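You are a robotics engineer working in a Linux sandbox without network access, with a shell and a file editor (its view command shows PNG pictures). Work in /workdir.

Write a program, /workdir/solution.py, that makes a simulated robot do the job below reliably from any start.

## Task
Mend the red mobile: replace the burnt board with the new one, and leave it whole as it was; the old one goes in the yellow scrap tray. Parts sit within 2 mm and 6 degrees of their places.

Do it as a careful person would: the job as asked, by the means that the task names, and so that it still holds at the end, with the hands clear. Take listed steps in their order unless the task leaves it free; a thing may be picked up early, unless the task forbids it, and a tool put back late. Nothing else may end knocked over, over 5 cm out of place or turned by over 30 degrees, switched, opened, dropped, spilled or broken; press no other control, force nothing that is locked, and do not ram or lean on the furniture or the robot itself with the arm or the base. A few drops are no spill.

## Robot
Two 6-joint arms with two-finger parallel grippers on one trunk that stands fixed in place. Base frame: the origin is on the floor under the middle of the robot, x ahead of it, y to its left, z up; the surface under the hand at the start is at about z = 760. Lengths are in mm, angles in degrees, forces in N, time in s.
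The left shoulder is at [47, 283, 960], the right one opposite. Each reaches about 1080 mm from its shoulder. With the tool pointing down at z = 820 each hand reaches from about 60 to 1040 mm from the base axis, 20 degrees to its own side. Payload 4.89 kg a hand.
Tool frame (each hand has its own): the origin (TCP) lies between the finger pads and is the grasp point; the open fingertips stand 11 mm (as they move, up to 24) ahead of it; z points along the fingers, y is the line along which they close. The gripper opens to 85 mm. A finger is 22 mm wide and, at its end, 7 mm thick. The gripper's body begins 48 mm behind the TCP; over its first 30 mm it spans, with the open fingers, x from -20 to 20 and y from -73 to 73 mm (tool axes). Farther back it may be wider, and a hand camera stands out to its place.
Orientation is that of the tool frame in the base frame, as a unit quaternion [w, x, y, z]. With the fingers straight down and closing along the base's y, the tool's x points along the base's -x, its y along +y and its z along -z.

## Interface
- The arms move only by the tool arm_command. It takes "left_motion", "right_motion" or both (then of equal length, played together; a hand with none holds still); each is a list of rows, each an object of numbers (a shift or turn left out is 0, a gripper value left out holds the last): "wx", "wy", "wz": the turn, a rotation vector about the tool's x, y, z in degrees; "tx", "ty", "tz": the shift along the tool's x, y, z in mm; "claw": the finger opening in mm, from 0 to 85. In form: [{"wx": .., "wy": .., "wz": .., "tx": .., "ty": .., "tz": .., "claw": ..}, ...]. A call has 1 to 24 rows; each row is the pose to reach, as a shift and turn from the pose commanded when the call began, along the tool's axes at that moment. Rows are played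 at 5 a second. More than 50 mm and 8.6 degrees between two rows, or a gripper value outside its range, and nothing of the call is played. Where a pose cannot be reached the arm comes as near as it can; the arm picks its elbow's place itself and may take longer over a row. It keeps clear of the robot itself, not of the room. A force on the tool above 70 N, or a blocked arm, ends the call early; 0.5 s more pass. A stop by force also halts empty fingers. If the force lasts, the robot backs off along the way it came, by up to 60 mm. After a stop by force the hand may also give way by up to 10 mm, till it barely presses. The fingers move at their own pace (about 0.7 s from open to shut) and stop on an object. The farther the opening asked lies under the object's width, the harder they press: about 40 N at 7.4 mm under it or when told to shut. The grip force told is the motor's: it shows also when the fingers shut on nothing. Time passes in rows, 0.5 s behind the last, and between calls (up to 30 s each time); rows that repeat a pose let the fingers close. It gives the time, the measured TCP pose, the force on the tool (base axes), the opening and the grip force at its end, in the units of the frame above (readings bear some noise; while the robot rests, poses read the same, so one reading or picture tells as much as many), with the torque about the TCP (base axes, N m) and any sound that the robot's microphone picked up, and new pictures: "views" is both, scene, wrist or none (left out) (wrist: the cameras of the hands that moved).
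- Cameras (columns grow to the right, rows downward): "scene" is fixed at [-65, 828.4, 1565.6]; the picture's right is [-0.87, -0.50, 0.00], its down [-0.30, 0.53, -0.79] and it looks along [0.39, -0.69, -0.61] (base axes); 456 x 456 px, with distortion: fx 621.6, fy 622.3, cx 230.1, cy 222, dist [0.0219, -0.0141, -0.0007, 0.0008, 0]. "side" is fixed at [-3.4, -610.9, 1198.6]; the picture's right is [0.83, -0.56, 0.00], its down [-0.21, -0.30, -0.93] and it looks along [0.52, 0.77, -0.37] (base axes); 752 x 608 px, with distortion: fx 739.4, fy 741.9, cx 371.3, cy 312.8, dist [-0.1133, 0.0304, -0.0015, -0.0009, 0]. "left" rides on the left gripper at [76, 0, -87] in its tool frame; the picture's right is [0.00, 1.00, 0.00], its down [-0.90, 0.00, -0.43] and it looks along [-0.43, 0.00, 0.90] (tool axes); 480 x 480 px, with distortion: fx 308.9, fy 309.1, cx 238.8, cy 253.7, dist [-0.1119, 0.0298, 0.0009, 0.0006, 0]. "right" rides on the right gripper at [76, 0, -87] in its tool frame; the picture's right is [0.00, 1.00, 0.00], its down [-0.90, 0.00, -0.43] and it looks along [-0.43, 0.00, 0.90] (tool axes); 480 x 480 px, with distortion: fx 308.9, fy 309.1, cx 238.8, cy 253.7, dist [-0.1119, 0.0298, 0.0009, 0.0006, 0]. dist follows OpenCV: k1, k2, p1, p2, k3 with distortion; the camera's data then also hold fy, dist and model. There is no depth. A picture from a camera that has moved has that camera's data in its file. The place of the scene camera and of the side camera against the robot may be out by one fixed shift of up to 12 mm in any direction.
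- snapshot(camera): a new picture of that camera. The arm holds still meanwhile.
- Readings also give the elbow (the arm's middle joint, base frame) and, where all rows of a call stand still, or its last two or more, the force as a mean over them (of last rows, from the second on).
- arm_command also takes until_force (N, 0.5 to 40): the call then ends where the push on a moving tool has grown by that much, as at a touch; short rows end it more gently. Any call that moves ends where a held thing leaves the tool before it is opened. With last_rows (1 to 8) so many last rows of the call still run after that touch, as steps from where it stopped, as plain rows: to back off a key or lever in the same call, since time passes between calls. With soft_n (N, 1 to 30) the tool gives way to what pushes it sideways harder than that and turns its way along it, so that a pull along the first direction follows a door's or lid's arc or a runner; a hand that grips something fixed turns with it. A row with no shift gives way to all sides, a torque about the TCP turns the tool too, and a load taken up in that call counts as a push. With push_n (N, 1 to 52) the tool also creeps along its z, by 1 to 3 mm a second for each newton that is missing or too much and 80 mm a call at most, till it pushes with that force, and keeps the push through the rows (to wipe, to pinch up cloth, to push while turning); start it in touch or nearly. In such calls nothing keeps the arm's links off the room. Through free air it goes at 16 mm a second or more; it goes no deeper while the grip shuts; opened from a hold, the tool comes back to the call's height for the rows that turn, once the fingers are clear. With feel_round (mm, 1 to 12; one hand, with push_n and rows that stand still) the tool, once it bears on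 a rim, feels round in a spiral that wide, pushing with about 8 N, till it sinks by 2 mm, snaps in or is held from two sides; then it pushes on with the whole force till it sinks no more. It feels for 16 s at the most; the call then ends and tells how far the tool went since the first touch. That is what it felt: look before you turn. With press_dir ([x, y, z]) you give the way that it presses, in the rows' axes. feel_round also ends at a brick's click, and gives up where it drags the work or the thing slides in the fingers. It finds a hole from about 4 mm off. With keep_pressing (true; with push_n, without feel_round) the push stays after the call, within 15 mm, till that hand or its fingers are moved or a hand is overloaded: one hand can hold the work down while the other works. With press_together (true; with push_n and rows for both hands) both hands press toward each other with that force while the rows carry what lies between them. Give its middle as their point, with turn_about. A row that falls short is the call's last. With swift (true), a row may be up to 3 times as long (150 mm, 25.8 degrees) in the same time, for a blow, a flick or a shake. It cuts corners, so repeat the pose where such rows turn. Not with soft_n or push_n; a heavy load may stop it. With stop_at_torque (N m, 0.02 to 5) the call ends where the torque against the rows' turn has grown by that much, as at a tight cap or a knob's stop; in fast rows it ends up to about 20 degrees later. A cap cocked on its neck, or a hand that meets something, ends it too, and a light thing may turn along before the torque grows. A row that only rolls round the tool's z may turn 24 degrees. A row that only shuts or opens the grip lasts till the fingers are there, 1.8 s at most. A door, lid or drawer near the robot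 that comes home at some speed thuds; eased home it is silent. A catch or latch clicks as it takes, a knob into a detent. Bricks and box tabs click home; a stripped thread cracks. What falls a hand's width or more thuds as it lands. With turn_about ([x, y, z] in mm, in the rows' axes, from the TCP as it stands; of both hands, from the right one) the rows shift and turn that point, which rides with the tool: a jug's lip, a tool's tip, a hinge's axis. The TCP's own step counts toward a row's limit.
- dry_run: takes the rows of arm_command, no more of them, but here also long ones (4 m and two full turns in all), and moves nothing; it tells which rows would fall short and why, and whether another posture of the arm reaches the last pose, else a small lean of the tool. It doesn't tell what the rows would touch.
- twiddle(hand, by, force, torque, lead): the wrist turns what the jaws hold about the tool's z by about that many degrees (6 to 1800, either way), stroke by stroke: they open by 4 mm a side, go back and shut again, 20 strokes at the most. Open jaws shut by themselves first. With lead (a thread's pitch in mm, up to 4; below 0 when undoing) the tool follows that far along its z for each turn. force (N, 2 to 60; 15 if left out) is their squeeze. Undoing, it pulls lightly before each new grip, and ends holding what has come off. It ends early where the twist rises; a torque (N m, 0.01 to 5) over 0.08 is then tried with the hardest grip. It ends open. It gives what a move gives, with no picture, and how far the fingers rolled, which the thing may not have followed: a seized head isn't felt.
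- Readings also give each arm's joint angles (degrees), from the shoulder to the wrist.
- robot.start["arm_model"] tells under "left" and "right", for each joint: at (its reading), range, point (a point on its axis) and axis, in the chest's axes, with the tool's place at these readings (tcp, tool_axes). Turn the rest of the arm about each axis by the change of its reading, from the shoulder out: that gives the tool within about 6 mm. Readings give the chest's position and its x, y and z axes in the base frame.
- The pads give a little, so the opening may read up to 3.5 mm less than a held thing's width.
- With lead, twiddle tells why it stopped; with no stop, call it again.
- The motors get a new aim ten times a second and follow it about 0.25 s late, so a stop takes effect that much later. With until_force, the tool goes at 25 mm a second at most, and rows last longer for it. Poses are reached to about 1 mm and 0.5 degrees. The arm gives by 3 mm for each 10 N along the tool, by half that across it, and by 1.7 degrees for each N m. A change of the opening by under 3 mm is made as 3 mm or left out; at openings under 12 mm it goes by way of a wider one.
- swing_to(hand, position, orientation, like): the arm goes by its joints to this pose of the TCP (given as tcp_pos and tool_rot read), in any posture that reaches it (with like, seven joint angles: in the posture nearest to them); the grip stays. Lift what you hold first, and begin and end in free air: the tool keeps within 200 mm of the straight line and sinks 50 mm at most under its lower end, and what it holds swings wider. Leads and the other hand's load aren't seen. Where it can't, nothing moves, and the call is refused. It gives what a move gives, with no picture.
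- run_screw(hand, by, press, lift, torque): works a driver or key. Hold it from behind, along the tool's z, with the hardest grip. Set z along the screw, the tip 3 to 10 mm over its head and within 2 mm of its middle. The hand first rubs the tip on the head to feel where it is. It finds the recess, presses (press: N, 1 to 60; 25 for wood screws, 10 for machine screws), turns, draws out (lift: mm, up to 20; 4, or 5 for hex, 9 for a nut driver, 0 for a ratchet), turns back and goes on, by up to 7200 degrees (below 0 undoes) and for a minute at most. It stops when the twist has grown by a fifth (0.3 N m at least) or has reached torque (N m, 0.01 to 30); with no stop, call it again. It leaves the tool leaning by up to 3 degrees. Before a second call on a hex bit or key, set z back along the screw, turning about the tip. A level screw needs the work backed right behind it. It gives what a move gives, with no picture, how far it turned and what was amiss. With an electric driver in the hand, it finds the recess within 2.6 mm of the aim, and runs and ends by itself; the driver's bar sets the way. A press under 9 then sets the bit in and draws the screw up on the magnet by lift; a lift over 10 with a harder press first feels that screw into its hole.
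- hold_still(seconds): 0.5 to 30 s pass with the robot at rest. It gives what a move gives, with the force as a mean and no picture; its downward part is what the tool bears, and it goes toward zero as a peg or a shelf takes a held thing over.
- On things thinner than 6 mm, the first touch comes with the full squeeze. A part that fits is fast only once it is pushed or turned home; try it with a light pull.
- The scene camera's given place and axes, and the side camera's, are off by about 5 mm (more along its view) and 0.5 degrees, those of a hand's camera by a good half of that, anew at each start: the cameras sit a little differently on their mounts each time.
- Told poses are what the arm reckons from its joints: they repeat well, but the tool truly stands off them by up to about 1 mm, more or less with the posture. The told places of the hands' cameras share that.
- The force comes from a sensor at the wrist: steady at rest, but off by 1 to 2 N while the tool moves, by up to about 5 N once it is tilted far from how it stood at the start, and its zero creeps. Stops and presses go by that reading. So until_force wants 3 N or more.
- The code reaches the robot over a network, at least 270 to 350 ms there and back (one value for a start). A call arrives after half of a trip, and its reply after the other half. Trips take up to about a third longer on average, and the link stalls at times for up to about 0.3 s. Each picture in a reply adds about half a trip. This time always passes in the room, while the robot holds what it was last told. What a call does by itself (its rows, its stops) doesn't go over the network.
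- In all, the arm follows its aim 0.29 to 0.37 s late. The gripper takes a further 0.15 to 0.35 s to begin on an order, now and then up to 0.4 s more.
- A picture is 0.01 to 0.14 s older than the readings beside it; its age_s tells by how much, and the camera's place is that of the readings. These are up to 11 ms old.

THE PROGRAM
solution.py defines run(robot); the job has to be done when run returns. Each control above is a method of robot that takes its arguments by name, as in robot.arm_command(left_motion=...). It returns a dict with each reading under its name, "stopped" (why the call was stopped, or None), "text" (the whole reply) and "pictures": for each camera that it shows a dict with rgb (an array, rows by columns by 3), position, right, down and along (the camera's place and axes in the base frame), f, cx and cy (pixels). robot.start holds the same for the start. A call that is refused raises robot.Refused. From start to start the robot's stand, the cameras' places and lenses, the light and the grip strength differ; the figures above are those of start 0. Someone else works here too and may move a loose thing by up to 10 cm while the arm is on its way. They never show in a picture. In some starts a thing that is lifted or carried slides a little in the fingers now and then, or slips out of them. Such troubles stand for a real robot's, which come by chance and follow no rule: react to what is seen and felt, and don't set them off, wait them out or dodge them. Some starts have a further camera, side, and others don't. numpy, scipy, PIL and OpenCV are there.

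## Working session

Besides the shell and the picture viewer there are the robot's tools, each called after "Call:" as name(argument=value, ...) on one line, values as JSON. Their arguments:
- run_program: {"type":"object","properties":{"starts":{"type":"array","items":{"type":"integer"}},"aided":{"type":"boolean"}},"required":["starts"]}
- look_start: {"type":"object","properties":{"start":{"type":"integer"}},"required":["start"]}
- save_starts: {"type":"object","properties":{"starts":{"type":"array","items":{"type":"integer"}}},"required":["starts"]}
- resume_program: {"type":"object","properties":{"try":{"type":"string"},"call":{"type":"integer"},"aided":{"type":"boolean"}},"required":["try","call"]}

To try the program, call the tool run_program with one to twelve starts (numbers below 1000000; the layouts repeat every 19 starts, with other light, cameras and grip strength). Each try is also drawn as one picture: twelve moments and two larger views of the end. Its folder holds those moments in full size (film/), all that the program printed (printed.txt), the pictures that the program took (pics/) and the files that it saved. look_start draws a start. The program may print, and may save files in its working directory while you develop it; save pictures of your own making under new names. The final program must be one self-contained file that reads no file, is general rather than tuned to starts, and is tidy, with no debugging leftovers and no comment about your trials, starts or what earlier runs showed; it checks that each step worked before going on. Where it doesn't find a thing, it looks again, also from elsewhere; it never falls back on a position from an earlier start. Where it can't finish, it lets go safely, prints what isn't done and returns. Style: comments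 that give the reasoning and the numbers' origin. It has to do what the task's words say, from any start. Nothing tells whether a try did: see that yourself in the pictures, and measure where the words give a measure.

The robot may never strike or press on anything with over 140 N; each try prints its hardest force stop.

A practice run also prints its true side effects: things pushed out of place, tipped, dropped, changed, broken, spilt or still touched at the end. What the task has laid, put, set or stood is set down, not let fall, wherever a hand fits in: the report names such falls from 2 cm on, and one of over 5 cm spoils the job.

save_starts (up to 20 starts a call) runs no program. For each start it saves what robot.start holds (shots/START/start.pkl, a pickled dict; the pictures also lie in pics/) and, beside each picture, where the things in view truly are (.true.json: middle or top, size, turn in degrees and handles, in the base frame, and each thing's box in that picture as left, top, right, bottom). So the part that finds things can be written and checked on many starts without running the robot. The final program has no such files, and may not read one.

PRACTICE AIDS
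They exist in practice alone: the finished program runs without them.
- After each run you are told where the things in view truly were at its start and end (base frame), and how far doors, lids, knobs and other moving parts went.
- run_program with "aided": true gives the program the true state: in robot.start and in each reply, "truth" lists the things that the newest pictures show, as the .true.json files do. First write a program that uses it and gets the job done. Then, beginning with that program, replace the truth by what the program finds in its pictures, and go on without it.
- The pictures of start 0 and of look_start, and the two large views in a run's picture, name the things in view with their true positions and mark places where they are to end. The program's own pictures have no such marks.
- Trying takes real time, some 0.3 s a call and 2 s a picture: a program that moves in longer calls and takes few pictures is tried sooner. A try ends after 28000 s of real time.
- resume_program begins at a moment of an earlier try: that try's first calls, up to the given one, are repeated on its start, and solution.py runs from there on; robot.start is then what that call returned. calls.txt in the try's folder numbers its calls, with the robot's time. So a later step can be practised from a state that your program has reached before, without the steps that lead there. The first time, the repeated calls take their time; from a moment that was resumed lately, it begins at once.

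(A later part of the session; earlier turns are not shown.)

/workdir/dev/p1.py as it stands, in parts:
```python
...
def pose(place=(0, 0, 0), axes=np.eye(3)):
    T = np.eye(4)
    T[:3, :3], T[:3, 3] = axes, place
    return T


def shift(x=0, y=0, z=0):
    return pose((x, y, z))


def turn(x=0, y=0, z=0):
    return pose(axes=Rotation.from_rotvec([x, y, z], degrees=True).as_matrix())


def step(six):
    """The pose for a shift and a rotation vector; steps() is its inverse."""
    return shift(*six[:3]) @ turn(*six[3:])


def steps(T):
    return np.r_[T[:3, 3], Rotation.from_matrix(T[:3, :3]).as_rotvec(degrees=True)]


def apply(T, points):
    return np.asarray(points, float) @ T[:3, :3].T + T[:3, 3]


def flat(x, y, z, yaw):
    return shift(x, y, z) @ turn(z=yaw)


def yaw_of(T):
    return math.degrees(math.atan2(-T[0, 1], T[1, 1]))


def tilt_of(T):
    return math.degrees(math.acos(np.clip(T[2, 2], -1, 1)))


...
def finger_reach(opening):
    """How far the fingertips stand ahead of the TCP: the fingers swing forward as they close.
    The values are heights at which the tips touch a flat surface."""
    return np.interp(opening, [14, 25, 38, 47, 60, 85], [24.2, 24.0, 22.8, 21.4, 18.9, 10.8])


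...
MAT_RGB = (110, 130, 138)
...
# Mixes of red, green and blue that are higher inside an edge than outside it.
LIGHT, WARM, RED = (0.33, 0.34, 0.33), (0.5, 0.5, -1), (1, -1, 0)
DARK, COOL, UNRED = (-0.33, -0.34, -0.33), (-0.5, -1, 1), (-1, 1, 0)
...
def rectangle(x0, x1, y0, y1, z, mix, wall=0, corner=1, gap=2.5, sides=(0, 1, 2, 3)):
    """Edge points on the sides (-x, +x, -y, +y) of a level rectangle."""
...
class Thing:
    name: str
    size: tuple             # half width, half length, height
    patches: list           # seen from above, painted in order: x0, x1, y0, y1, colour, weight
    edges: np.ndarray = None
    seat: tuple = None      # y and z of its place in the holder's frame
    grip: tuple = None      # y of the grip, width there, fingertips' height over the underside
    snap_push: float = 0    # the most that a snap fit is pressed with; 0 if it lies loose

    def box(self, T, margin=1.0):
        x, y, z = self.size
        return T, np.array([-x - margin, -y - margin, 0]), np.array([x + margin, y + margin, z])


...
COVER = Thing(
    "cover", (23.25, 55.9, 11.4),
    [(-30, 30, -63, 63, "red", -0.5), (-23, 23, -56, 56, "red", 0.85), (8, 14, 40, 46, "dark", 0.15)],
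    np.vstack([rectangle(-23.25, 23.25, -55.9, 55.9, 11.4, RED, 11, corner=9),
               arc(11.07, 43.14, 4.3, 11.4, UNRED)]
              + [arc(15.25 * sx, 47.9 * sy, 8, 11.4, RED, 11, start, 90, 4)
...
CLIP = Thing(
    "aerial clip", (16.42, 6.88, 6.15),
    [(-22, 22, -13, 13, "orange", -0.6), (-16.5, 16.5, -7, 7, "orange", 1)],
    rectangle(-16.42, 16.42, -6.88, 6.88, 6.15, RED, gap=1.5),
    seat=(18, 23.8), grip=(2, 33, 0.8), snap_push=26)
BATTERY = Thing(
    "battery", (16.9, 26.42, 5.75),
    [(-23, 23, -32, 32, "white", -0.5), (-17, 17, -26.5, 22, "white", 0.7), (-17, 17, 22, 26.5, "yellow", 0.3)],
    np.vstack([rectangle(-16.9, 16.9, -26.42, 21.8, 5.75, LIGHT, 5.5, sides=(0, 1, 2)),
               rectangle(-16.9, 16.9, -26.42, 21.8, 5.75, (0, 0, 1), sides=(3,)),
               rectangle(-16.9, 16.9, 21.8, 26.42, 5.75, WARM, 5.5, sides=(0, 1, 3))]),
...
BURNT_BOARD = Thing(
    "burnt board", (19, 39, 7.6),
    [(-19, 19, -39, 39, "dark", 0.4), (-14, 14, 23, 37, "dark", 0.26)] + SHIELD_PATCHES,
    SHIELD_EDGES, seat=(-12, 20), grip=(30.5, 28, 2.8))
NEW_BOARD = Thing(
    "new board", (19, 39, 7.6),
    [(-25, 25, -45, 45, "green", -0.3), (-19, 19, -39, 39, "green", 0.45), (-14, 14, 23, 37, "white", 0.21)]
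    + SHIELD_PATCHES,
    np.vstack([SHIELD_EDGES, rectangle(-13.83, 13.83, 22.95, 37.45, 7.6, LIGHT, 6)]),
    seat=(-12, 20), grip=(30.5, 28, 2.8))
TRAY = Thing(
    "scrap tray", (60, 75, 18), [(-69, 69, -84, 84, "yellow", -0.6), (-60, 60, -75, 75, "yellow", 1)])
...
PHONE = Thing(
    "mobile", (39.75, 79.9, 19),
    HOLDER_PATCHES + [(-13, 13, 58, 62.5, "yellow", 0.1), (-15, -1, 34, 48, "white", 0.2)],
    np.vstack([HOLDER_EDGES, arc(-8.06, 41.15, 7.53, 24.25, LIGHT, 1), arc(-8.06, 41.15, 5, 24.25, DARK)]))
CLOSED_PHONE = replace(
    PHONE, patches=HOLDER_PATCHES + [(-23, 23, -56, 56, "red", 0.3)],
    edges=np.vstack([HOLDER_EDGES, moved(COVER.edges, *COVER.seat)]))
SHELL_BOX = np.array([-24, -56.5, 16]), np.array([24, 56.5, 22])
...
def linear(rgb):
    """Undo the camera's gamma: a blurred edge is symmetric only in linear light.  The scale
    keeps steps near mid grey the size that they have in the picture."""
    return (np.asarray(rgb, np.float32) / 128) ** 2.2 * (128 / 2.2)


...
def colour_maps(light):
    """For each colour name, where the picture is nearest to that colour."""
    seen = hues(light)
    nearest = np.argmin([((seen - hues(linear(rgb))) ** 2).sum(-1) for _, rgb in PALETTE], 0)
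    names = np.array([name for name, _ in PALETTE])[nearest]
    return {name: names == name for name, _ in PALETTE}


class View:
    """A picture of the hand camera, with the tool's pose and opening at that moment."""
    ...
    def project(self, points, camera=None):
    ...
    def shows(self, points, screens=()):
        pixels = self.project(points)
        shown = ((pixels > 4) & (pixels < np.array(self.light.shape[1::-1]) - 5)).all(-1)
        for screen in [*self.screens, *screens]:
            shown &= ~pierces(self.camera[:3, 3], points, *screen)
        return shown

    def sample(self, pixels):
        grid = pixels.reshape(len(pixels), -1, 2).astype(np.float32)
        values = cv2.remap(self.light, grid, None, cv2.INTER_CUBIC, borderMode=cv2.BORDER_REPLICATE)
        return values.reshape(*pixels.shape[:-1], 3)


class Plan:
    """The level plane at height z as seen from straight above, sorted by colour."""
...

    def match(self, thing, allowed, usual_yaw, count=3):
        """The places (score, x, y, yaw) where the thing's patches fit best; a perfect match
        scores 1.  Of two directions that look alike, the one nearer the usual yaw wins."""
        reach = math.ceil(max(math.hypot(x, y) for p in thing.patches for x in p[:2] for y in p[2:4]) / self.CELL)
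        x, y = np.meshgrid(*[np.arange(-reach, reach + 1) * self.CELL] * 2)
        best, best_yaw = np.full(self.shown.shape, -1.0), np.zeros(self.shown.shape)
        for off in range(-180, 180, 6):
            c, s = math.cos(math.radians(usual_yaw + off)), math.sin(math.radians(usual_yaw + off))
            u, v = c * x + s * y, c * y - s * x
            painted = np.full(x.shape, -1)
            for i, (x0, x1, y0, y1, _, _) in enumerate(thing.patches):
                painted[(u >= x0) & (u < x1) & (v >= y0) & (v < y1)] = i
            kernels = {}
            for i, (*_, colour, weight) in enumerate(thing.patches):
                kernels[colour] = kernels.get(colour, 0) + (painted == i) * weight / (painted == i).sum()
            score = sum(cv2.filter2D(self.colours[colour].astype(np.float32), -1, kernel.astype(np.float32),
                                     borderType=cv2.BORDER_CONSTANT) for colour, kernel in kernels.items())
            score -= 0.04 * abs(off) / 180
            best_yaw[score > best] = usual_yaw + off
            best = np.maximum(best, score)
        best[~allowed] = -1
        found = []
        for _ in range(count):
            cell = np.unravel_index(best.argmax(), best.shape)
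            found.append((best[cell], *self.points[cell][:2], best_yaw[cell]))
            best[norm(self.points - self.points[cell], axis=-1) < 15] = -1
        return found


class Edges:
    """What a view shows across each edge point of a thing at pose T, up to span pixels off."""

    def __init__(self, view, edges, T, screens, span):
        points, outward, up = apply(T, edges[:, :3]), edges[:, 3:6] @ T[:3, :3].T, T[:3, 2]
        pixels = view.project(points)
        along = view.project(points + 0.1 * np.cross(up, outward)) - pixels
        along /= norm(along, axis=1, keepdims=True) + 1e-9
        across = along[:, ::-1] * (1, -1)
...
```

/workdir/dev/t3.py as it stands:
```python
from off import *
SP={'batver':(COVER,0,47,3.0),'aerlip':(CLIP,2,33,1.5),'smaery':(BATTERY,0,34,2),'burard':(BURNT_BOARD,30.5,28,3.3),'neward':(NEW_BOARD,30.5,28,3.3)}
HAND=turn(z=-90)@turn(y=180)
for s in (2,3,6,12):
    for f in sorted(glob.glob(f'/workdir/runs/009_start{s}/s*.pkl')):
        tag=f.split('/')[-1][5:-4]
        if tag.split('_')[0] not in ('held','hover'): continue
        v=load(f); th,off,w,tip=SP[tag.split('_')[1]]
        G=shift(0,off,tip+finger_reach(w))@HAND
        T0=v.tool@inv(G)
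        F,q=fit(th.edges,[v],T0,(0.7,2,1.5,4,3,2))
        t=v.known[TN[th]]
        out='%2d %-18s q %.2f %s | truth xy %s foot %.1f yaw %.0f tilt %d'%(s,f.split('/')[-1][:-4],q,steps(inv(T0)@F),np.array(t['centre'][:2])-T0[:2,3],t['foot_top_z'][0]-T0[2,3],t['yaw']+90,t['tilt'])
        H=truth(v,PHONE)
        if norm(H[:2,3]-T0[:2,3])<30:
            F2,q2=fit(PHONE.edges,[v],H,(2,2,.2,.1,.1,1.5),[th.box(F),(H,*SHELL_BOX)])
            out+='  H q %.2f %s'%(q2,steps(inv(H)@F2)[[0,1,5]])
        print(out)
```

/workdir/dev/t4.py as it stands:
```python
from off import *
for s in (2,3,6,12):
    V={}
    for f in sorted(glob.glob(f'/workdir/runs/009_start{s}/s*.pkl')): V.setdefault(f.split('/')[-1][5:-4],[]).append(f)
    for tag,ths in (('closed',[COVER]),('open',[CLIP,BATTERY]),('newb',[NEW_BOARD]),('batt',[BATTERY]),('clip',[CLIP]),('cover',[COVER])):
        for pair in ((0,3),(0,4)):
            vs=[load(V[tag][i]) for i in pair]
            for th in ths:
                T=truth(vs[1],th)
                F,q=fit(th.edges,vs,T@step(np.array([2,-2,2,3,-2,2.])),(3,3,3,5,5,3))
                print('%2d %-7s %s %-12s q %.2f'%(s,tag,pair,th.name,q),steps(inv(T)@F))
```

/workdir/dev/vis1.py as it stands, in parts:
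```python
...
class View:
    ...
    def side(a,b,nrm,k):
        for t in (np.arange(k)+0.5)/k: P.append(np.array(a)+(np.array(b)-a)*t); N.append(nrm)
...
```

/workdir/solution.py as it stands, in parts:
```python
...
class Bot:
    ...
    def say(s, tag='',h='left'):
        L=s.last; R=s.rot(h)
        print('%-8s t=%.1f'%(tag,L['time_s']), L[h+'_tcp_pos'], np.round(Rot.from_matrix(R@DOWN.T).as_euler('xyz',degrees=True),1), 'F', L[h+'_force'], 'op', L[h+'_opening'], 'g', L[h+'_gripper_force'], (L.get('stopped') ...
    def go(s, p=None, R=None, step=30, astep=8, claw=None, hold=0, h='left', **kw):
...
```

```bash
cd /workdir/dev; python3 - <<'E'
s=open('p1.py').read()
s=s.replace('''    rectangle(-16.42, 16.42, -6.88, 6.88, 6.15, RED, gap=1.5),
''','''    np.vstack([rectangle(-16.42, 16.42, -6.7, 6.7, 6.15, RED, sides=(0, 1, 2))]
              + [rectangle(3.03 * i - 0.76, 3.03 * i + 0.76, -4.55, 4.55, 6.15, GOLD, corner=0.6, gap=3)
                 for i in range(-4, 5)]),
''')
s=s.replace('"aerial clip", (16.42, 6.88, 6.15)','"aerial clip", (16.42, 6.7, 6.15)')
s=s.replace("LIGHT, WARM, RED = (0.33, 0.34, 0.33), (0.5, 0.5, -1), (1, -1, 0)","LIGHT, WARM, RED, GOLD = (0.33, 0.34, 0.33), (0.5, 0.5, -1), (1, -1, 0), (0, 1, 0)")
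open('p1.py','w').write(s)
E
python3 t3.py | grep -E "aerlip"; python3 t4.py | grep clip
```

```text
 2 s022_held_aerlip   q 0.91 [ 0.43 -0.46 -1.56 -0.23 -0.   -0.32] | truth xy [ 0.59 -0.  ] foot -1.1 yaw 0 tilt 0  H q 0.91 [-0.18 -0.09 -0.04]
 2 s024_hover_aerlip  q 1.00 [ 0.08 -0.37 -1.41 -0.24 -0.19 -0.27] | truth xy [0.29 0.7 ] foot -0.3 yaw 0 tilt 0
 2 s076_held_aerlip   q 0.96 [ 0.13 -1.49 -1.04 -1.41  0.23 -0.26] | truth xy [ 0.46 -0.16] foot -0.3 yaw 0 tilt 0
 2 s078_hover_aerlip  q 0.91 [ 0.33 -1.24 -0.97 -1.76  0.18 -0.17] | truth xy [ 0.9 -0.5] foot -0.4 yaw 0 tilt 0  H q 0.90 [-0.21  0.06 -0.  ]
 3 s022_held_aerlip   q 0.88 [ 0.41 -0.91 -0.8  -1.17 -0.8   0.04] | truth xy [-0.2 -0.1] foot -0.1 yaw 0 tilt 1  H q 0.90 [ 0.03 -0.13 -0.01]
 3 s024_hover_aerlip  q 0.99 [ 0.48 -1.21 -1.06 -1.04 -1.07  0.04] | truth xy [ 0.3 -0.4] foot -0.2 yaw 0 tilt 1
 3 s076_held_aerlip   q 0.89 [-0.13 -1.38  2.13 -0.57  4.36  0.21] | truth xy [-0.06 -0.46] foot 1.6 yaw 0 tilt 5
 3 s078_hover_aerlip  q 0.86 [ 0.21 -1.42  2.1  -0.74  4.49  0.23] | truth xy [ 0.54 -0.76] foot 1.0 yaw 0 tilt 5  H q 0.96 [-0.1  -0.3  -0.09]
 6 s022_held_aerlip   q 0.95 [-0.35 -0.37 -0.63 -0.47 -0.27 -0.29] | truth xy [-0.51  0.17] foot -0.8 yaw 0 tilt 0  H q 0.88 [-0.28 -0.06 -0.15]
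 6 s024_hover_aerlip  q 1.00 [-0.21 -0.48 -0.69 -1.64 -0.74 -0.18] | truth xy [0.19 0.67] foot -0.3 yaw 0 tilt 0
 6 s076_held_aerlip   q 0.90 [-0.54 -1.72  2.84 -0.27  4.82 -0.1 ] | truth xy [ 0.46 -1.57] foot 1.4 yaw 0 tilt 5
 6 s078_hover_aerlip  q 0.91 [-0.26 -1.86  2.52 -1.12  4.66 -0.04] | truth xy [ 0.46 -0.77] foot 1.0 yaw 0 tilt 5  H q 0.92 [-0.11 -0.13 -0.05]
12 s022_held_aerlip   q 0.85 [-0.03 -0.48 -0.46 -0.78 -0.36  0.06] | truth xy [-0.43  0.1 ] foot -0.9 yaw 0 tilt 0  H q 0.96 [ 0.37 -0.37 -0.09]
12 s024_hover_aerlip  q 0.95 [-0.34 -0.5  -1.03 -0.94 -0.68  0.23] | truth xy [-0.53  0.1 ] foot -1.4 yaw 0 tilt 0
12 s076_held_aerlip   q 0.93 [-0.37 -0.74  1.41  0.38  1.92  0.18] | truth xy [-0.39  0.07] foot 1.1 yaw 0 tilt 3
12 s078_hover_aerlip  q 0.83 [-0.21 -0.87  1.18 -1.07  2.21  0.23] | truth xy [-0.89 -0.13] foot 1.0 yaw 0 tilt 3  H q 0.89 [ 0.32 -0.25 -0.18]
 2 open    (0, 3) aerial clip  q 0.44 [-0.67  3.14  1.26  0.57  1.63 -0.05]
 2 open    (0, 4) aerial clip  q 0.42 [-0.71  0.96  1.75  0.92  1.27  0.06]
 2 clip    (0, 3) aerial clip  q 0.29 [ 1.39  2.65 -1.9   5.15 -1.44  0.23]
 2 clip    (0, 4) aerial clip  q 0.38 [ 7.76  0.43 -2.25 -1.96 -2.61 -0.47]
 3 open    (0, 3) aerial clip  q 0.53 [ 0.12 -0.06 -0.38 -0.56  0.33 -0.19]
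 3 open    (0, 4) aerial clip  q 0.48 [ 6.3   0.07 -0.26  0.95  0.21  0.36]
 3 clip    (0, 3) aerial clip  q 0.46 [ 1.44 -3.98 -3.07 -1.79 -1.18  0.12]
 3 clip    (0, 4) aerial clip  q 0.32 [ 1.52 -0.12 -2.32  0.59 -1.72  0.08]
 6 open    (0, 3) aerial clip  q 0.43 [ 0.11  4.27  0.37  9.31 -0.31 -0.09]
 6 open    (0, 4) aerial clip  q 0.73 [-0.07  0.47  1.07 -0.2   0.6  -0.39]
 6 clip    (0, 3) aerial clip  q 0.37 [-1.16  1.69  2.06 -6.55 -9.11  2.19]
 6 clip    (0, 4) aerial clip  q 0.41 [ 0.35 -3.09  0.32 -7.97  5.68 -0.19]
12 open    (0, 3) aerial clip  q 0.71 [ 0.53 -0.49 -0.57  0.46 -0.24  0.51]
12 open    (0, 4) aerial clip  q 0.41 [ 0.5  -0.61 -0.08  1.97  0.23  0.25]
12 clip    (0, 3) aerial clip  q 0.40 [ 1.55 -1.91 -2.94 -1.99 -3.14  0.89]
12 clip    (0, 4) aerial clip  q 0.29 [ 1.21 -0.87 -1.49 -0.8  -1.2   0.16]
```

```bash
cd /workdir/dev; python3 - <<'E'
s=open('p1.py').read()
s=s.replace('''    np.vstack([rectangle(-16.42, 16.42, -6.7, 6.7, 6.15, RED, sides=(0, 1, 2))]
              + [rectangle(3.03 * i - 0.76, 3.03 * i + 0.76, -4.55, 4.55, 6.15, GOLD, corner=0.6, gap=3)
                 for i in range(-4, 5)]),
    seat=(18, 23.8), grip=(2, 33, 0.8), snap_push=26)''','''    rectangle(-16.42, 16.42, -6.7, 7.1, 6.15, RED, gap=1.5),
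    seat=(18, 23.8), grip=(2, 33, 0.8), snap_push=26,
    marks=np.vstack([rectangle(3.03 * i - 0.76, 3.03 * i + 0.76, -4.55, 4.55, 6.15, GOLD, corner=0.6, gap=3)
                     for i in range(-4, 5)]))''')
s=s.replace('''    snap_push: float = 0    # the most that a snap fit is pressed with; 0 if it lies loose
''','''    snap_push: float = 0    # the most that a snap fit is pressed with; 0 if it lies loose
    marks: np.ndarray = None  # edges to go by in the hand, if the pads shade its outline
''')
open('p1.py','w').write(s)
E
cat > p2.py <<'E'


# ----------------------------------------------------------------------------------- moving

class Trouble(Exception):
    """A step didn't work out; it may work when it is begun anew."""


# The tool over a thing: fingers down, closing along the thing's x, camera on its +y side.
OVER = turn(z=-90) @ turn(y=180)
CAMERA_PLACE, CAMERA_AXIS = np.array([76, 0, -87]), np.array([-0.43, 0, 0.90])


def viewpoint(T, distance, lean=0):
    """The tool pose from which the camera looks at the origin of T."""
    return T @ OVER @ turn(y=-lean) @ shift(*-(CAMERA_PLACE + distance * CAMERA_AXIS))


class Hand:
    """Moves one arm to poses in the base frame."""

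    def __init__(self, robot, side):
        self.robot, self.side, self.reply = robot, side, robot.start
        # Rows count from the commanded pose, which isn't told: aim follows it, and is drawn
        # toward the readings by a running mean, as these scatter about it by some 0.3 mm.
        self.aim, self.readings = self.tool, 1
        self.sounds = []

    def read(self, name):
        return self.reply[f"{self.side}_{name}"]

    @property
    def tool(self):
        w, x, y, z = self.read("tool_rot")
        return pose(self.read("tcp_pos"), Rotation.from_quat([x, y, z, w]).as_matrix())

    def play(self, changes, opening=None, **options):
        """Play one call's rows.  Tells whether they ended at a touch."""
        rows = [dict(zip(("tx", "ty", "tz", "wx", "wy", "wz"), map(float, change))) for change in changes]
        if opening is not None:
            rows = [dict(row, claw=float(opening)) for row in rows]
        self.reply = self.robot.arm_command(**{f"{self.side}_motion": rows}, **options)
        self.sounds += [self.reply["heard"]] if "heard" in self.reply else []
        stop = self.reply["stopped"]
        if stop or "push_n" in options:
            # The commanded pose is now the measured one, but for the arm's give of 0.3 mm a newton.
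            self.aim, self.readings = self.tool @ shift(z=0.3 * options.get("push_n", 0)), 0
        else:
            self.aim, self.readings = self.aim @ step(changes[-1]), min(self.readings + 1, 4)
            self.aim = self.aim @ step(steps(inv(self.aim) @ self.tool) / self.readings)
        if stop and "as much as was asked" not in stop:
            raise Trouble(stop)
        if "out of reach" in self.reply["text"]:
            self.readings = 0
            raise Trouble("a pose is out of the arm's reach")
        return bool(stop)

    def move(self, target, pace=30, opening=None, **options):
        """Go straight to the target in rows of pace mm and 7 degrees at most, and come to rest."""
        while True:
            change = steps(inv(self.aim) @ target)
            count = max(1, math.ceil(max(norm(change[:3]) / pace, norm(change[3:]) / 7)))
            rows = [change * min(1, k / count) for k in range(1, min(count + 1, 24) + 1)]
            touched = self.play(rows, opening, **options)
            if touched or count < 24:
                return touched

    def travel(self, target, height, pace=30, opening=None):
        """Go to the target, at least at the given height on the way across."""
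        if self.aim[2, 3] < height - 1:
            self.move(shift(z=height - self.aim[2, 3]) @ self.aim, min(pace, 10))
        self.move(shift(z=max(0, height - target[2, 3])) @ target, pace, opening)
        if target[2, 3] < height:
            self.move(target, 10)

    def feel(self, target, pace=0.8):
        """Go toward the target until something is touched.  3 N is the least that the wrist
        tells from motion; at 0.8 mm a row the stop's delay adds about as much again."""
        return self.move(target, pace, until_force=3)

    def grip(self, opening):
        self.play([np.zeros(6)], opening)
        return self.read("opening")

    def press(self, force, rows=8):
        """Push along the fingers, giving way sideways so that the work can centre itself."""
        self.play(np.zeros((rows, 6)), push_n=force, soft_n=3)

    def wiggle(self):
        """Press lightly and circle out to 2.2 mm.  A part that rests on its pocket's rim drops
        in on the way; from then on the hand yields at 2 N, too little to shift the holder."""
        k = np.arange(22)
        radius, angle = 0.6 + 1.6 * np.minimum(1, k / 14), k * 2 * math.pi / 7
        rows = np.zeros((24, 6))
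        rows[:22, :2] = np.c_[radius * np.cos(angle), radius * np.sin(angle)]
        self.play(rows, push_n=4, soft_n=2)
E
cat > p3.py <<'E'


# ---------------------------------------------------------------------------------- the job

TABLE_Z, MAT_THICKNESS, TRAY_FLOOR = 760, 6, 4
# Parts are carried with their underside this high over the mat: 6 mm over all that the open
# mobile holds, and low enough that a part which slips out takes no harm.
CARRY = 37
CLEAR = 64              # TCP over the mat at which the fingertips pass over everything on it
FINGER_GAP = 5          # between each open finger and the part
LOOK = 160              # from the camera to what it measures: 2 pixels a millimetre
SURVEY = 170            # TCP over the mat when searching: the picture spans the mat's depth
GOOD_FIT = 0.6          # the right thing has 0.8 or more of its edge points on edges, others 0.4
ROOM = {COVER: (-100, -65), CLIP: (-90, 25), BATTERY: (-90, 85)}    # beside the holder, in its frame
TRIES = 5


def mat_area(plan):
    """The mat with all that lies on it.  The leaflet behind it shows pictures of the parts."""
    bare = cv2.erode(plan.colours["mat"].astype(np.uint8), np.ones((3, 3)))
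    count, labels, stats, _ = cv2.connectedComponentsWithStats(bare)
    area = np.zeros(bare.shape, np.uint8)
    if count > 1:
        largest = labels == 1 + stats[1:, cv2.CC_STAT_AREA].argmax()
        cv2.fillConvexPoly(area, cv2.convexHull(cv2.findNonZero(largest.astype(np.uint8))), 1)
    return area > 0


def corners(part, T):
    x, y, _ = part.size
    return apply(T, [(x, y, 0), (-x, y, 0), (-x, -y, 0), (x, -y, 0)])


def grip_pose(part):
    """The tool's pose in the frame of a part that it holds."""
    y, width, tips = part.grip
    return shift(0, y, tips + finger_reach(width)) @ OVER


class Repair:
    def __init__(self, robot):
        self.robot, self.hand = robot, Hand(robot, "left")
        self.mount, self.gain = np.eye(4), np.ones(3)       # corrections of the camera
        self.level = TABLE_Z + MAT_THICKNESS                # the mat's top, as the arm reckons
        self.phone = None
        self.inside = [BURNT_BOARD, BATTERY, CLIP, COVER]   # in their seats, from the bottom up
        self.lying = {}                                     # where the other things were last seen
        self.held = self.in_hand = self.taken_from = None
        self.shut_height = None

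    # ---- what is known

    def seat(self, part):
        return self.phone @ shift(0, *part.seat)

    def where(self, thing):
        if thing is self.held:
            return self.hand.tool @ self.in_hand
        return self.seat(thing) if thing in self.inside else self.lying.get(thing)

    def phone_model(self):
        return CLOSED_PHONE if COVER in self.inside else PHONE

    def screens(self, thing, height):
        """The parts that may hide a thing whose underside is at this height."""
        others = [*self.inside, *self.lying, *([self.held] if self.held else [])]
        return [other.box(self.where(other)) for other in others
                if other not in (thing, TRAY) and self.where(other)[2, 3] > height + 1]

    def phone_screens(self):
        closed = COVER in self.inside
        return ([COVER.box(self.seat(COVER) @ shift(z=-1), -1)] if closed else
                self.screens(PHONE, self.level) + [(self.phone, *SHELL_BOX)])

    # ---- looking

    def look(self):
        picture = self.robot.snapshot(camera="left")["pictures"]["left"]
        return View(picture, self.hand.tool, self.hand.read("opening"), self.mount, self.gain)

    def look_from(self, tool):
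        self.hand.travel(tool, self.level + CLEAR, opening=85)
        return self.look()

    def look_twice(self, T, top):
        """Two views 60 mm apart, for depth.  The wrist keeps its posture between them, so that
        the arm's own error is the same in both."""
        middle = flat(*T[:2, 3], max(T[2, 3] + top, self.level + 8), yaw_of(T))
        sides = sorted((shift(x=-30), shift(x=30)), key=lambda s: norm((middle @ s - self.hand.aim)[:2, 3]))
        return [self.look_from(viewpoint(middle @ side, LOOK)) for side in sides]

    def survey(self, x, y):
        """A wide view with the point x, y in its middle."""
        return self.look_from(flat(x, y, self.level + SURVEY, yaw_of(self.phone)) @ shift(y=30) @ OVER)

    def spot(self, view, thing, usual_yaw, rests):
        """The best match for a thing in a view as (score, pose), lying at one of these heights."""
        matches = []
        for rest in rests:
            z = self.level + rest + 0.7 * thing.size[2]
            eye, along = view.camera[:3, 3], view.camera[:3, 2]
            plan = Plan(view, eye + along * (z - eye[2]) / along[2], 0.9 * (eye[2] - z), z)
            score, x, y, yaw = plan.match(thing, mat_area(plan), usual_yaw)
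            matches.append((score, flat(x, y, self.level + rest, yaw)))
        return max(matches, key=lambda match: match[0])

    def search(self, thing, last):
        """Find a thing: first where it was last seen, then all along the mat."""
        lookouts = [self.phone @ shift(-50, y) for y in (0, 130, -130, 250, -250)]
        lookouts.sort(key=lambda T: norm((T - last)[:2, 3]))
        # A part may have fallen onto the holder or the mobile.
        rests = (0, 12, 24) if thing.grip else (0,)
        best = (0, None)
        for lookout in [last] + lookouts:
            best = max(best, self.spot(self.survey(*lookout[:2, 3]), thing, yaw_of(last), rests),
                       key=lambda match: match[0])
            if best[0] > 0.62:
                break
        # Things that are only like it, or the wrong thing, score under 0.47.
        if best[0] < 0.47:
            raise Trouble(f"the {thing.name} isn't to be seen")
        return best[1]

    def check_phone(self, views):
        """Measure the mobile anew, since the holder slides easily.  Tells whether it is there."""
        T, share = fit(self.phone_model().edges, views, self.phone, (3, 3, 0.1, 0.05, 0.05, 2), self.phone_screens())
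        if share > GOOD_FIT:
            self.phone = flat(*T[:2, 3], self.level, yaw_of(T))
        return share > GOOD_FIT

    def view_phone(self, y):
        """Two views of the mobile about the point y of its axis, wherever it has got to."""
        for _ in range(3):
            views = self.look_twice(self.phone @ shift(0, y, 20), 6)
            if self.check_phone(views):
                return views
            self.phone = self.search(self.phone_model(), self.phone)
        raise Trouble("the mobile can't be measured")

    def measure(self, part, views, guess):
        """The pose of a part near the guess, or None.  A part that lies level within what the
        views can tell is taken to lie level, and on the mat if it is as near to that."""
        T, share = fit(part.edges, views, guess, (2.5, 2.5, 3, 4, 4, 3), self.screens(part, guess[2, 3]))
        if share < GOOD_FIT:
            return None
        heights = corners(part, T)[:, 2]
        if np.ptp(heights) > 2:
            return T
        z = self.level if abs(heights.mean() - self.level) < 1.5 else heights.mean()
        return fit(part.edges, views, flat(*T[:2, 3], z, yaw_of(T)), (1, 1, 0.05, 0.05, 0.05, 1),
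                   self.screens(part, z))[0]

    def is_seated(self, part, T):
        """The pockets leave half a millimetre of play, and their rims are 1.5 mm high or more."""
        if T is None:
            return False
        miss = corners(part, T) - corners(part, self.seat(part))
        return norm(miss[:, :2].mean(0)) < 1.6 and norm(miss[:, :2], axis=1).max() < 2.5 and miss[:, 2].max() < 1.3

    def locate(self, part):
        """Measure where a part lies now, and search for it if it has gone from there."""
        if part in self.inside:
            views = self.view_phone(part.seat[0])
            T = self.measure(part, views, self.seat(part))
            if self.is_seated(part, T):
                return self.seat(part)
            self.inside.remove(part)
            self.lying[part] = self.seat(part)
        for _ in range(3):
            guess = self.lying[part]
            T = self.measure(part, self.look_twice(guess, part.size[2]), guess)
            self.lying[part] = self.search(part, guess) if T is None else T
            if T is not None:
                return T
        raise Trouble(f"the {part.name} can't be measured")

    def free_place(self, part):
        """A bare piece of mat for a part and the fingers beside it, near the holder."""
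        wish = self.phone @ shift(*ROOM[part])
        plan = Plan(self.survey(*wish[:2, 3]), wish[:2, 3], 200, self.level)
        # The spare rails have the mat's colour, but they throw shadows.
        brightness = plan.light.sum(-1)
        bare = plan.colours["mat"] & (brightness > 0.6 * cv2.morphologyEx(brightness, cv2.MORPH_CLOSE, np.ones((9, 9))))
        local = apply(inv(wish), plan.points[~bare])[:, :2]
        for x, y in sorted(((x, y) for x in range(-60, 61, 10) for y in range(-120, 121, 10)), key=norm):
            if not (abs(local - (x, y)) < (part.size[0] + 22, part.size[1] + 12)).all(1).any():
                return wish @ shift(x, y)
        raise Trouble(f"there is no room for the {part.name}")

    # ---- getting ready

    def find_phone(self):
        """Find the mobile, and balance the camera's colours on the mat that it lies on."""
        for x, y in ((400, 20), (400, 250), (400, -200), (300, 20), (500, 20)):
            # From 1085 mm the fingers pass over the leaflet's top edge.
            self.hand.travel(shift(x, y, TABLE_Z + 240) @ OVER, 1085 if self.hand.aim[0, 3] > 520 else 0, opening=85)
            view = self.look()
            # The mat is one of the commonest colours in the picture: try them in turn.
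            raw = view.light / np.float32(self.gain)
            cv2.setRNGSeed(0)
            _, labels, centres = cv2.kmeans(np.log(raw[::4, ::4].reshape(-1, 3) + 1), 6, None,
                                            (cv2.TERM_CRITERIA_MAX_ITER, 20, 0), 2, cv2.KMEANS_PP_CENTERS)
            for common in np.argsort(-np.bincount(labels.ravel()))[:4]:
                view.light = raw * linear(MAT_RGB) / np.exp(centres[common])
                score, T = self.spot(view, CLOSED_PHONE, 0, (0,))
                if score > 0.62:
                    self.phone = T
                    beside = apply(T, [(x, y, 0) for x in range(-120, -59, 5) for y in range(-150, 151, 5)])
                    view.light = raw
                    self.gain = linear(MAT_RGB) / np.median(view.sample(view.project(beside)), 0)
                    return
        raise Trouble("the red mobile isn't to be seen")

    def calibrate(self):
        """The camera sits a few millimetres off its told place.  Views of the mobile from all
        round show by how much, and a touch on its cover gives the height."""
        self.find_phone()
        top = self.seat(COVER) @ shift(z=COVER.size[2])
        seen = []
        for x, yaw, lean in ((0, 100, 0), (0, 50, 0), (-30, 0, 0), (30, 0, 0), (0, 0, 20)):
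            view = self.look_from(viewpoint(top @ shift(x=x) @ turn(z=yaw), LOOK, lean))
            T, share = fit(CLOSED_PHONE.edges, [view], self.phone, (5, 5, 5, 0.5, 0.5, 2), self.phone_screens())
            if share < GOOD_FIT:
                raise Trouble("the mobile has moved")
            seen.append(Edges(view, CLOSED_PHONE.edges, T, [COVER.box(T @ shift(0, *COVER.seat) @ shift(z=-1), -1)], 1.5))

        def solve(level, doubt):
            def residuals(v):
                misses = [(e.travel(flat(*v[:4]), e.view.told @ step(v[4:])) - e.offset)[e.found] for e in seen]
                return np.concatenate(misses + [v[4:] / (3, 3, 3, 0.2, 0.2, 0.2), [(v[2] - level) / doubt]])
            result = least_squares(residuals, np.r_[self.phone[:3, 3], yaw_of(self.phone), np.zeros(6)])
            if np.median(abs(result.fun)) > 0.8:
                raise Trouble("the mobile has moved")
            self.phone, self.level, self.mount = flat(*result.x[:4]), result.x[2], step(result.x[4:])

        solve(self.level, 10)
        self.shut_height = self.probe(COVER)
        level = self.shut_height - COVER.seat[1] - COVER.size[2]
        if abs(level - self.level) > 3:
            raise Trouble("the cover isn't felt where it is seen")
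        solve(level, 0.01)

    def probe(self, part):
        """Set the shut fingertips on a seated part; gives the height of its top."""
        top = self.seat(part) @ shift(z=part.size[2] + finger_reach(0)) @ OVER
        self.hand.travel(shift(z=7) @ top, self.level + CLEAR, opening=0)
        if not self.hand.feel(shift(z=-4) @ top):
            raise Trouble(f"the {part.name} isn't felt where it is seen")
        return self.hand.tool[2, 3] - finger_reach(0)

    def get_ready(self):
        # The right arm isn't needed: it waits beside its own shoulder, out of the left's way.
        idle = Hand(self.robot, "right")
        idle.travel(pose((340, -540, 1100), idle.aim[:3, :3]), 1100, pace=40)
        self.calibrate()

    def gather(self):
        """See that the new board and the tray are at hand before the mobile is opened."""
        self.lying[NEW_BOARD] = self.search(NEW_BOARD, self.phone @ shift(-20, 150))
        self.lying[TRAY] = self.search(TRAY, self.phone @ shift(-20, -150))

    # ---- handling

    def pick(self, part):
        T = self.locate(part)
        width, hand = part.grip[1], self.hand
        grip = T @ grip_pose(part)
        hand.travel(grip @ shift(z=-part.size[2] - 3), self.level + CLEAR, opening=width + 2 * FINGER_GAP)
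        hand.feel(grip, pace=1.5)
        if (inv(grip) @ hand.tool)[2, 3] < -1.2:
            raise Trouble(f"the fingers don't get down beside the {part.name}")
        # A last look, as someone may have moved it meanwhile.
        now, share = fit(part.edges, [self.look()], T, (1.5, 1.5, 0.1, 0.1, 0.1, 1.5), self.screens(part, T[2, 3]))
        if share < GOOD_FIT - 0.1 or norm((now - T)[:3, 3]) > 2.5:
            raise Trouble(f"the {part.name} has moved")
        # 8 mm under the width gives the full squeeze; the pads give by up to 3.5 mm.
        if not -3.5 < hand.grip(width - 8) - width < 2.5:
            raise Trouble(f"the {part.name} isn't gripped")
        self.held, self.in_hand, self.taken_from = part, inv(hand.tool) @ now, T
        self.lying.pop(part, None)
        if part in self.inside:
            self.inside.remove(part)
        # Slowly until it is out of its pocket or snap fit.
        hand.move(shift(z=8) @ hand.aim, pace=1.5)
        self.check_grip()

    def check_grip(self):
        if self.hand.read("opening") < self.held.grip[1] - 4:
            raise Trouble(f"the {self.held.name} has slipped out")

    def carry(self, T):
        """Bring the held part to the pose T, keeping low."""
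        tool = T @ inv(self.in_hand)
        self.hand.travel(tool, self.level + CARRY + (tool - T)[2, 3], pace=15)
        self.check_grip()

    def check_hold(self, view):
        """Measure how the part lies in the fingers: it may have slid or tipped.  The flat pads
        keep it centred and square, and only the clip is small enough to roll between them."""
        part = self.held
        edges, roll = (part.edges, 0.3) if part.marks is None else (part.marks, 3)
        T, share = fit(edges, [view], self.where(part), (0.6, 2, 2, 4, roll, 1))
        if share < GOOD_FIT - 0.1:
            raise Trouble(f"the {part.name} lies askew in the fingers")
        self.in_hand = inv(view.tool) @ T

    def release(self):
        part, hand = self.held, self.hand
        self.lying[part], self.held = self.where(part), None
        hand.grip(part.grip[1] + 2 * FINGER_GAP)
        hand.move(shift(z=15) @ hand.aim, pace=5)

    def set_down(self, T):
        """Lower the held part onto what is under T and let go of it there."""
        self.carry(shift(z=9) @ T)
        if not self.hand.feel(shift(z=-8) @ T @ inv(self.in_hand)):
            raise Trouble(f"nothing bears the {self.held.name}")
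        self.check_grip()
        self.release()

    def recover(self):
        """After trouble: put a held part back where it came from, and lift the hand clear."""
        part, hand = self.held, self.hand
        if part:
            try:
                self.check_grip()
                self.set_down(self.taken_from)
            except Trouble:
                self.lying[part], self.held = self.where(part), None
        hand.grip(min(85, hand.read("opening") + 2 * FINGER_GAP))
        hand.move(shift(z=max(0, self.level + CLEAR - hand.aim[2, 3])) @ hand.aim, pace=10)

    # ---- the steps

    def lay_aside(self, part):
        place = self.free_place(part)
        self.pick(part)
        self.set_down(place)

    def scrap(self, part):
        tray = self.lying[TRAY] = self.search(TRAY, self.lying[TRAY])
        place = flat(*tray[:2, 3], self.level + TRAY_FLOOR, yaw_of(self.phone))
        self.pick(part)
        self.carry(shift(z=CARRY - TRAY_FLOOR) @ place)
        view = self.look()
        round_it = apply(place, [(x, y, 0) for x in (-36, -28, 28, 36) for y in range(-50, 51, 5)]
                         + [(x, y, 0) for x in range(-20, 21, 5) for y in (-52, 52)])
        round_it = round_it[view.shows(round_it, [part.box(self.where(part), 4)])]
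        if colour_maps(view.sample(view.project(round_it)))["yellow"].mean() < 0.85:
            raise Trouble("the scrap tray has moved")
        self.set_down(place)
        self.check_scrapped(part)

    def check_scrapped(self, part):
        T = self.locate(part)
        tray = self.lying[TRAY] = self.search(TRAY, self.lying[TRAY])
        local = apply(inv(tray), corners(part, T))
        if (abs(local) > np.subtract(TRAY.size, (0, 0, 6))).any():
            raise Trouble(f"the {part.name} isn't in the scrap tray")

    def put_in(self, part):
        hand = self.hand
        self.view_phone(part.seat[0])
        self.pick(part)
        # Part and mobile are measured in one picture, so the camera's own errors cancel.
        for height in (CARRY - part.seat[1], 7):
            self.carry(shift(z=height) @ self.seat(part))
            view = self.look()
            self.check_hold(view)
            if not self.check_phone([view]):
                raise Trouble("the mobile has moved")
        hand.sounds.clear()
        home = self.seat(part) @ inv(self.in_hand)
        hand.move(shift(z=6) @ home, pace=5)
        if not hand.feel(shift(z=-5) @ home):
            raise Trouble(f"the {part.name} meets nothing")
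        hand.wiggle()
        if part.snap_push:
            # The pads hold a push about as large as their squeeze.
            self.snap(min(part.snap_push, 0.9 * hand.read("gripper_force")))
        else:
            hand.press(1.5, rows=3)
        self.check_grip()
        self.release()
        if part.snap_push and not self.snapped():
            self.probe(part)
            self.snap(part.snap_push)
        views = self.view_phone(part.seat[0])
        T = self.measure(part, views, self.seat(part))
        if not self.is_seated(part, T) or (part.snap_push and not self.snapped()):
            raise Trouble(f"the {part.name} isn't home")
        del self.lying[part]
        self.inside.append(part)

    def snapped(self):
        return bool(self.hand.sounds) and "snap" in self.hand.sounds[-1]

    def snap(self, limit):
        """Press ever harder until it is heard to snap home, then ease off."""
        for force in np.linspace(limit / 3, limit, 4):
            if not self.snapped():
                self.hand.press(force)
        self.hand.press(1.5)

    def attempt(self, action, *things):
        for _ in range(TRIES):
            try:
                action(*things)
                return True
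            except Trouble as trouble:
                print(f"Starting this step over: {trouble}.")
                self.recover()
        return False


def run(robot):
    repair = Repair(robot)
    plan = [("find the mobile", repair.get_ready), ("find the new board and the tray", repair.gather)]
    plan += [(f"take off the {part.name}", repair.lay_aside, part) for part in (COVER, CLIP, BATTERY)]
    plan += [("scrap the burnt board", repair.scrap, BURNT_BOARD)]
    plan += [(f"put in the {part.name}", repair.put_in, part) for part in (NEW_BOARD, BATTERY, CLIP, COVER)]
    while plan and repair.attempt(*plan[0][1:]):
        plan.pop(0)
    repair.hand.move(shift(z=max(0, repair.level + SURVEY - repair.hand.aim[2, 3])) @ repair.hand.aim)
    print("Not done: " + ", ".join(title for title, *_ in plan) + "." if plan else "The mobile is mended.")
E
python3 - <<'E'
s=open('/workdir/dev/p1.py').read()
old=s[s.index("        best[~allowed] = -1\n"):s.index("class Edges:")]
s=s.replace(old,'''        best[~allowed] = -1
        cell = np.unravel_index(best.argmax(), best.shape)
        return best[cell], *self.points[cell][:2], best_yaw[cell]


''')
s=s.replace('''    def match(self, thing, allowed, usual_yaw, count=3):
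        """The places (score, x, y, yaw) where the thing's patches fit best; a perfect match
        scores 1.''','''    def match(self, thing, allowed, usual_yaw):
        """The place (score, x, y, yaw) where the thing's patches fit best; a perfect match
        scores 1.''')
open('/workdir/dev/p1.py','w').write(s)
E
cat > trace.py <<'E'


# ==== development harness (not part of the final program)
import pickle, functools, time as _time, traceback
np.set_printoptions(suppress=True, precision=2, linewidth=200)
_S = dict(n=0, calls=0, known={}, depth=0, t=0, log=open('trace.txt', 'w'))
_TN = {'cover': 'battery cover', 'aerial clip': 'aerial clip', 'battery': 'small battery', 'burnt board': 'burnt board', 'new board': 'new board', 'scrap tray': 'scrap tray', 'mobile': 'keypad shell'}
def _say(*a):
    print('%3d %5.1f' % (_S['calls'], _S['t']), '  ' * _S['depth'], *a, file=_S['log'], flush=True)
def _fmt(a):
    if isinstance(a, Thing): return a.name
    if isinstance(a, np.ndarray) and a.shape == (4, 4): return '[%.1f %.1f %.1f y%.1f t%.1f]' % (*a[:3, 3], yaw_of(a), tilt_of(a))
    if isinstance(a, View): return 'v%d' % a.n
    if isinstance(a, (list, tuple)): return '(' + ' '.join(_fmt(x) for x in a) + ')'
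    if isinstance(a, (float, np.floating)): return '%.2f' % a
    return str(a)
def _wrap(cls, name, enter=True):
    f = getattr(cls, name)
    @functools.wraps(f)
    def g(self, *a, **k):
        if enter: _say('>', name, _fmt(a)); _S['depth'] += 1
        try:
            r = f(self, *a, **k)
        except Trouble as e:
            if enter: _S['depth'] -= 1
            if not getattr(e, 'told', 0): _say('TROUBLE', name, e); e.told = 1
            raise
        if enter: _S['depth'] -= 1
        if r is not None or not enter: _say('<', name, '' if enter else _fmt(a), '=', _fmt(r))
        return r
    setattr(cls, name, g)
for _n in dir(Repair):
    if _n in ('search', 'locate', 'free_place', 'calibrate', 'probe', 'pick', 'set_down', 'recover', 'lay_aside', 'scrap', 'put_in', 'snap', 'view_phone', 'drag', 'turn_over', 'nudge', 'tidy', 'free_up'): _wrap(Repair, _n)
    if _n in ('spot', 'measure', 'is_seated', 'crowded'): _wrap(Repair, _n, False)
_seated = Repair.is_seated
def _is_seated(self, part, T):
    if T is not None: _say('   seat miss', part.name, steps(inv(self.seat(part)) @ T))
    return _seated(self, part, T)
Repair.is_seated = _is_seated
_cal = Repair.calibrate
def _calibrate(self):
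    _cal(self); _say('mount', steps(self.mount), 'level %.2f' % self.level, 'phone', _fmt(self.phone), 'gain', self.gain)
Repair.calibrate = _calibrate
_fit = fit
def fit(edges, views, guess, spread, screens=()):
    T, share = _fit(edges, views, guess, spread, screens)
    _say('   fit n%d' % len(edges), _fmt(views), 'q %.2f' % share, steps(inv(guess) @ T), '->', _fmt(T))
    return T, share
_look = Repair.look
def _look2(self):
    v = _look(self); _S['n'] += 1; v.n = _S['n']
    pickle.dump(dict(pic=_S['pic'], tool=self.hand.tool, opening=self.hand.read('opening'), mount=self.mount, gain=self.gain, known=dict(_S['known']), level=self.level, phone=self.phone), open('v%03d.pkl' % v.n, 'wb'))
    return v
Repair.look = _look2
class _Robot:
    def __init__(s, r): s.r = r; s.start = r.start; s.Refused = r.Refused; s.note(r.start)
    def note(s, r):
        for t in r.get('truth') or []:
            if t['name'] in _TN.values() and 'centre' in t:
                o = _S['known'].get(t['name'])
                if o is None or any(o[k] != t[k] for k in ('centre', 'yaw', 'tilt')):
                    _say('      TRUTH', t['name'], t['centre'], t['yaw'] + 90, t['tilt'], t['foot_top_z'])
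                _S['known'][t['name']] = t
    def snapshot(s, **k):
        r = s.r.snapshot(**k); _S['calls'] += 1; _S['pic'] = r['pictures'][k['camera']]; s.note(r); return r
    def arm_command(s, **k):
        r = s.r.arm_command(**k); _S['calls'] += 1; _S['t'] = r['time_s']
        rows = k.get('left_motion')
        if rows and (len(k) > 1 or r['stopped'] or 'heard' in r or (len(rows) == 1)):
            _say('      .', {a: round(float(b), 1) for a, b in k.items() if a != 'left_motion'}, r['left_tcp_pos'], 'F', r['left_force'], 'op', r['left_opening'], 'g', r['left_gripper_force'], (r['stopped'] or '')[:70], r.get('heard', ''))
        return r
_run = run
def run(robot):
    try: _run(_Robot(robot))
    except Exception: print(traceback.format_exc()[-1200:])
    print('calls', _S['calls'], 'time', _S['t'], 'pics', _S['n'])
E
cat > build.sh <<'E'
cd /workdir/dev
cat p1.py p2.py p3.py > core.py
if [ "$1" = final ]; then cp core.py ../solution.py; else cat core.py trace.py > ../solution.py; fi
python3 -m py_compile ../solution.py; python3 -m pyflakes core.py 2>/dev/null; wc -l core.py
E
sh build.sh
```

```text
884 core.py
```

Call:
run_program(starts=[12,3], aided=true)

```text
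start 12: the program ran to its end; ended at 465 s after 252 calls; force stops 0; side effects: none; picture: runs/023_start12/film.png
truly, at the start (base frame, mm): new board middle [415.0, 165.0, 777.0], turned -90.0 degrees; keypad shell middle [405.0, -10.0, 787.0], turned -90.0 degrees; battery cover middle [405.0, -10.0, 792.0], turned -90.0 degrees; yellow scrap tray top [395.0, -215.0, 770.0], turned -90.0 degrees; leaflet middle [595.0, 30.0, 893.0], turned -90.0 degrees; suction cup middle [600.0, 290.0, 781.0], turned 90.0 degrees; scrap tray middle [395.0, -215.0, 775.0], turned -90.0 degrees; cleaning brush middle [762.0, -267.0, 772.0], turned 63.0 degrees; sim card middle [730.0, -405.0, 762.0], turned 92.0 degrees; precision screwdriver middle [736.0, -227.0, 770.0], turned 61.0 degrees; sim card middle [730.0, -426.0, 762.0], turned -177.0 degrees; volume key middle [713.0, -457.0, 763.0], turned 67.0 degrees; phone holder middle [405.0, -17.0, 775.0], turned -90.0 degrees; sim tray middle [737.0, -448.0, 765.0], turned 95.0 degrees; fingerprint sensor middle [761.0, -419.0, 763.0], turned 86.0 degrees; screwdriver swivel cap middle [766.0, -175.0, 770.0], turned to -0.0 degrees (shut 0.0, open 360.0)
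truly, at the end (base frame, mm): new board middle [405.0, -22.0, 790.0], turned -90.0 degrees; keypad shell middle [405.0, -10.0, 787.0], turned -90.0 degrees; battery cover middle [405.0, -10.0, 792.0], turned -90.0 degrees; burnt board middle [394.0, -217.0, 774.0], turned -90.0 degrees; yellow scrap tray top [395.0, -215.0, 770.0], turned -90.0 degrees; phone holder middle [405.0, -17.0, 775.0], turned -90.0 degrees; leaflet middle [595.0, 30.0, 893.0], turned -90.0 degrees; job board middle [355.0, -10.0, 766.0], turned -90.0 degrees; scrap tray middle [395.0, -215.0, 775.0], turned -90.0 degrees; picture frame strut middle [425.0, -676.0, 798.0], turned to 0.0 degrees (shut -88.0, open 0.0); picture frame middle [503.0, -676.0, 818.0], turned 90.0 degrees; suction cup middle [600.0, 290.0, 781.0], turned 90.0 degrees; inner frame middle [785.0, -108.0, 766.0], turned -1.0 degrees; precision screwdriver middle [736.0, -227.0, 770.0], turned 61.0 degrees; screwdriver swivel cap middle [766.0, -175.0, 770.0], turned to -0.0 degrees (shut 0.0, open 360.0); back cover middle [789.0, -105.0, 761.0], turned 1.0 degrees
truly, parts that move: screwdriver swivel cap turns from 0 (shut) to 360 (open) degrees: -0 at the start, -0 to -0 on the way, -0 at the end; picture frame strut turns from -88 (shut) to 0 (open) degrees: 0 at the start, 0 to 0 on the way, 0 at the end
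The mobile is mended.
calls 252 time 465.1 pics 67

start 3: the program ran to its end; ended at 434 s after 239 calls; force stops 0; side effects: none; picture: runs/023_start3/film.png
truly, at the start (base frame, mm): new board middle [415.0, 165.0, 777.0], turned -90.0 degrees; keypad shell middle [405.0, -10.0, 787.0], turned -90.0 degrees; battery cover middle [405.0, -10.0, 792.0], turned -90.0 degrees; yellow scrap tray top [395.0, -215.0, 770.0], turned -90.0 degrees; leaflet middle [595.0, 30.0, 893.0], turned -90.0 degrees; precision screwdriver middle [736.0, -228.0, 770.0], turned 60.0 degrees; cleaning brush middle [762.0, -267.0, 772.0], turned 63.0 degrees; screwdriver swivel cap middle [766.0, -175.0, 770.0], turned to -0.0 degrees (shut 0.0, open 360.0); suction cup middle [600.0, 290.0, 781.0], turned 90.0 degrees; inner frame middle [784.0, -108.0, 766.0], turned -1.0 degrees; pry tool middle [824.0, -210.0, 763.0], turned 54.0 degrees; back cover middle [789.0, -105.0, 761.0], turned 0.0 degrees; sim card middle [730.0, -405.0, 762.0], turned 92.0 degrees; repair mat middle [825.0, -325.0, 762.0], turned 90.0 degrees; scrap tray middle [395.0, -215.0, 775.0], turned -90.0 degrees; sim card middle [730.0, -426.0, 762.0], turned -177.0 degrees
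truly, at the end (base frame, mm): new board middle [405.0, -22.0, 790.0], turned -90.0 degrees; keypad shell middle [405.0, -10.0, 787.0], turned -90.0 degrees; battery cover middle [405.0, -10.0, 792.0], turned -90.0 degrees; burnt board middle [395.0, -218.0, 774.0], turned -90.0 degrees; yellow scrap tray top [395.0, -215.0, 770.0], turned -90.0 degrees; phone holder middle [405.0, -17.0, 775.0], turned -90.0 degrees; leaflet middle [595.0, 30.0, 893.0], turned -90.0 degrees; job board middle [355.0, -10.0, 766.0], turned -90.0 degrees; scrap tray middle [395.0, -215.0, 775.0], turned -90.0 degrees; picture frame strut middle [425.0, -676.0, 798.0], turned to 0.0 degrees (shut -88.0, open 0.0); picture frame middle [503.0, -676.0, 818.0], turned 90.0 degrees; suction cup middle [600.0, 290.0, 781.0], turned 90.0 degrees; inner frame middle [784.0, -108.0, 766.0], turned -1.0 degrees; back cover middle [789.0, -105.0, 761.0], turned 0.0 degrees; cleaning brush middle [762.0, -267.0, 772.0], turned 63.0 degrees
truly, parts that move: screwdriver swivel cap turns from 0 (shut) to 360 (open) degrees: -0 at the start, -0 to -0 on the way, -0 at the end; picture frame strut turns from -88 (shut) to 0 (open) degrees: 0 at the start, 0 to 0 on the way, 0 at the end
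The mobile is mended.
calls 239 time 433.3 pics 64
```

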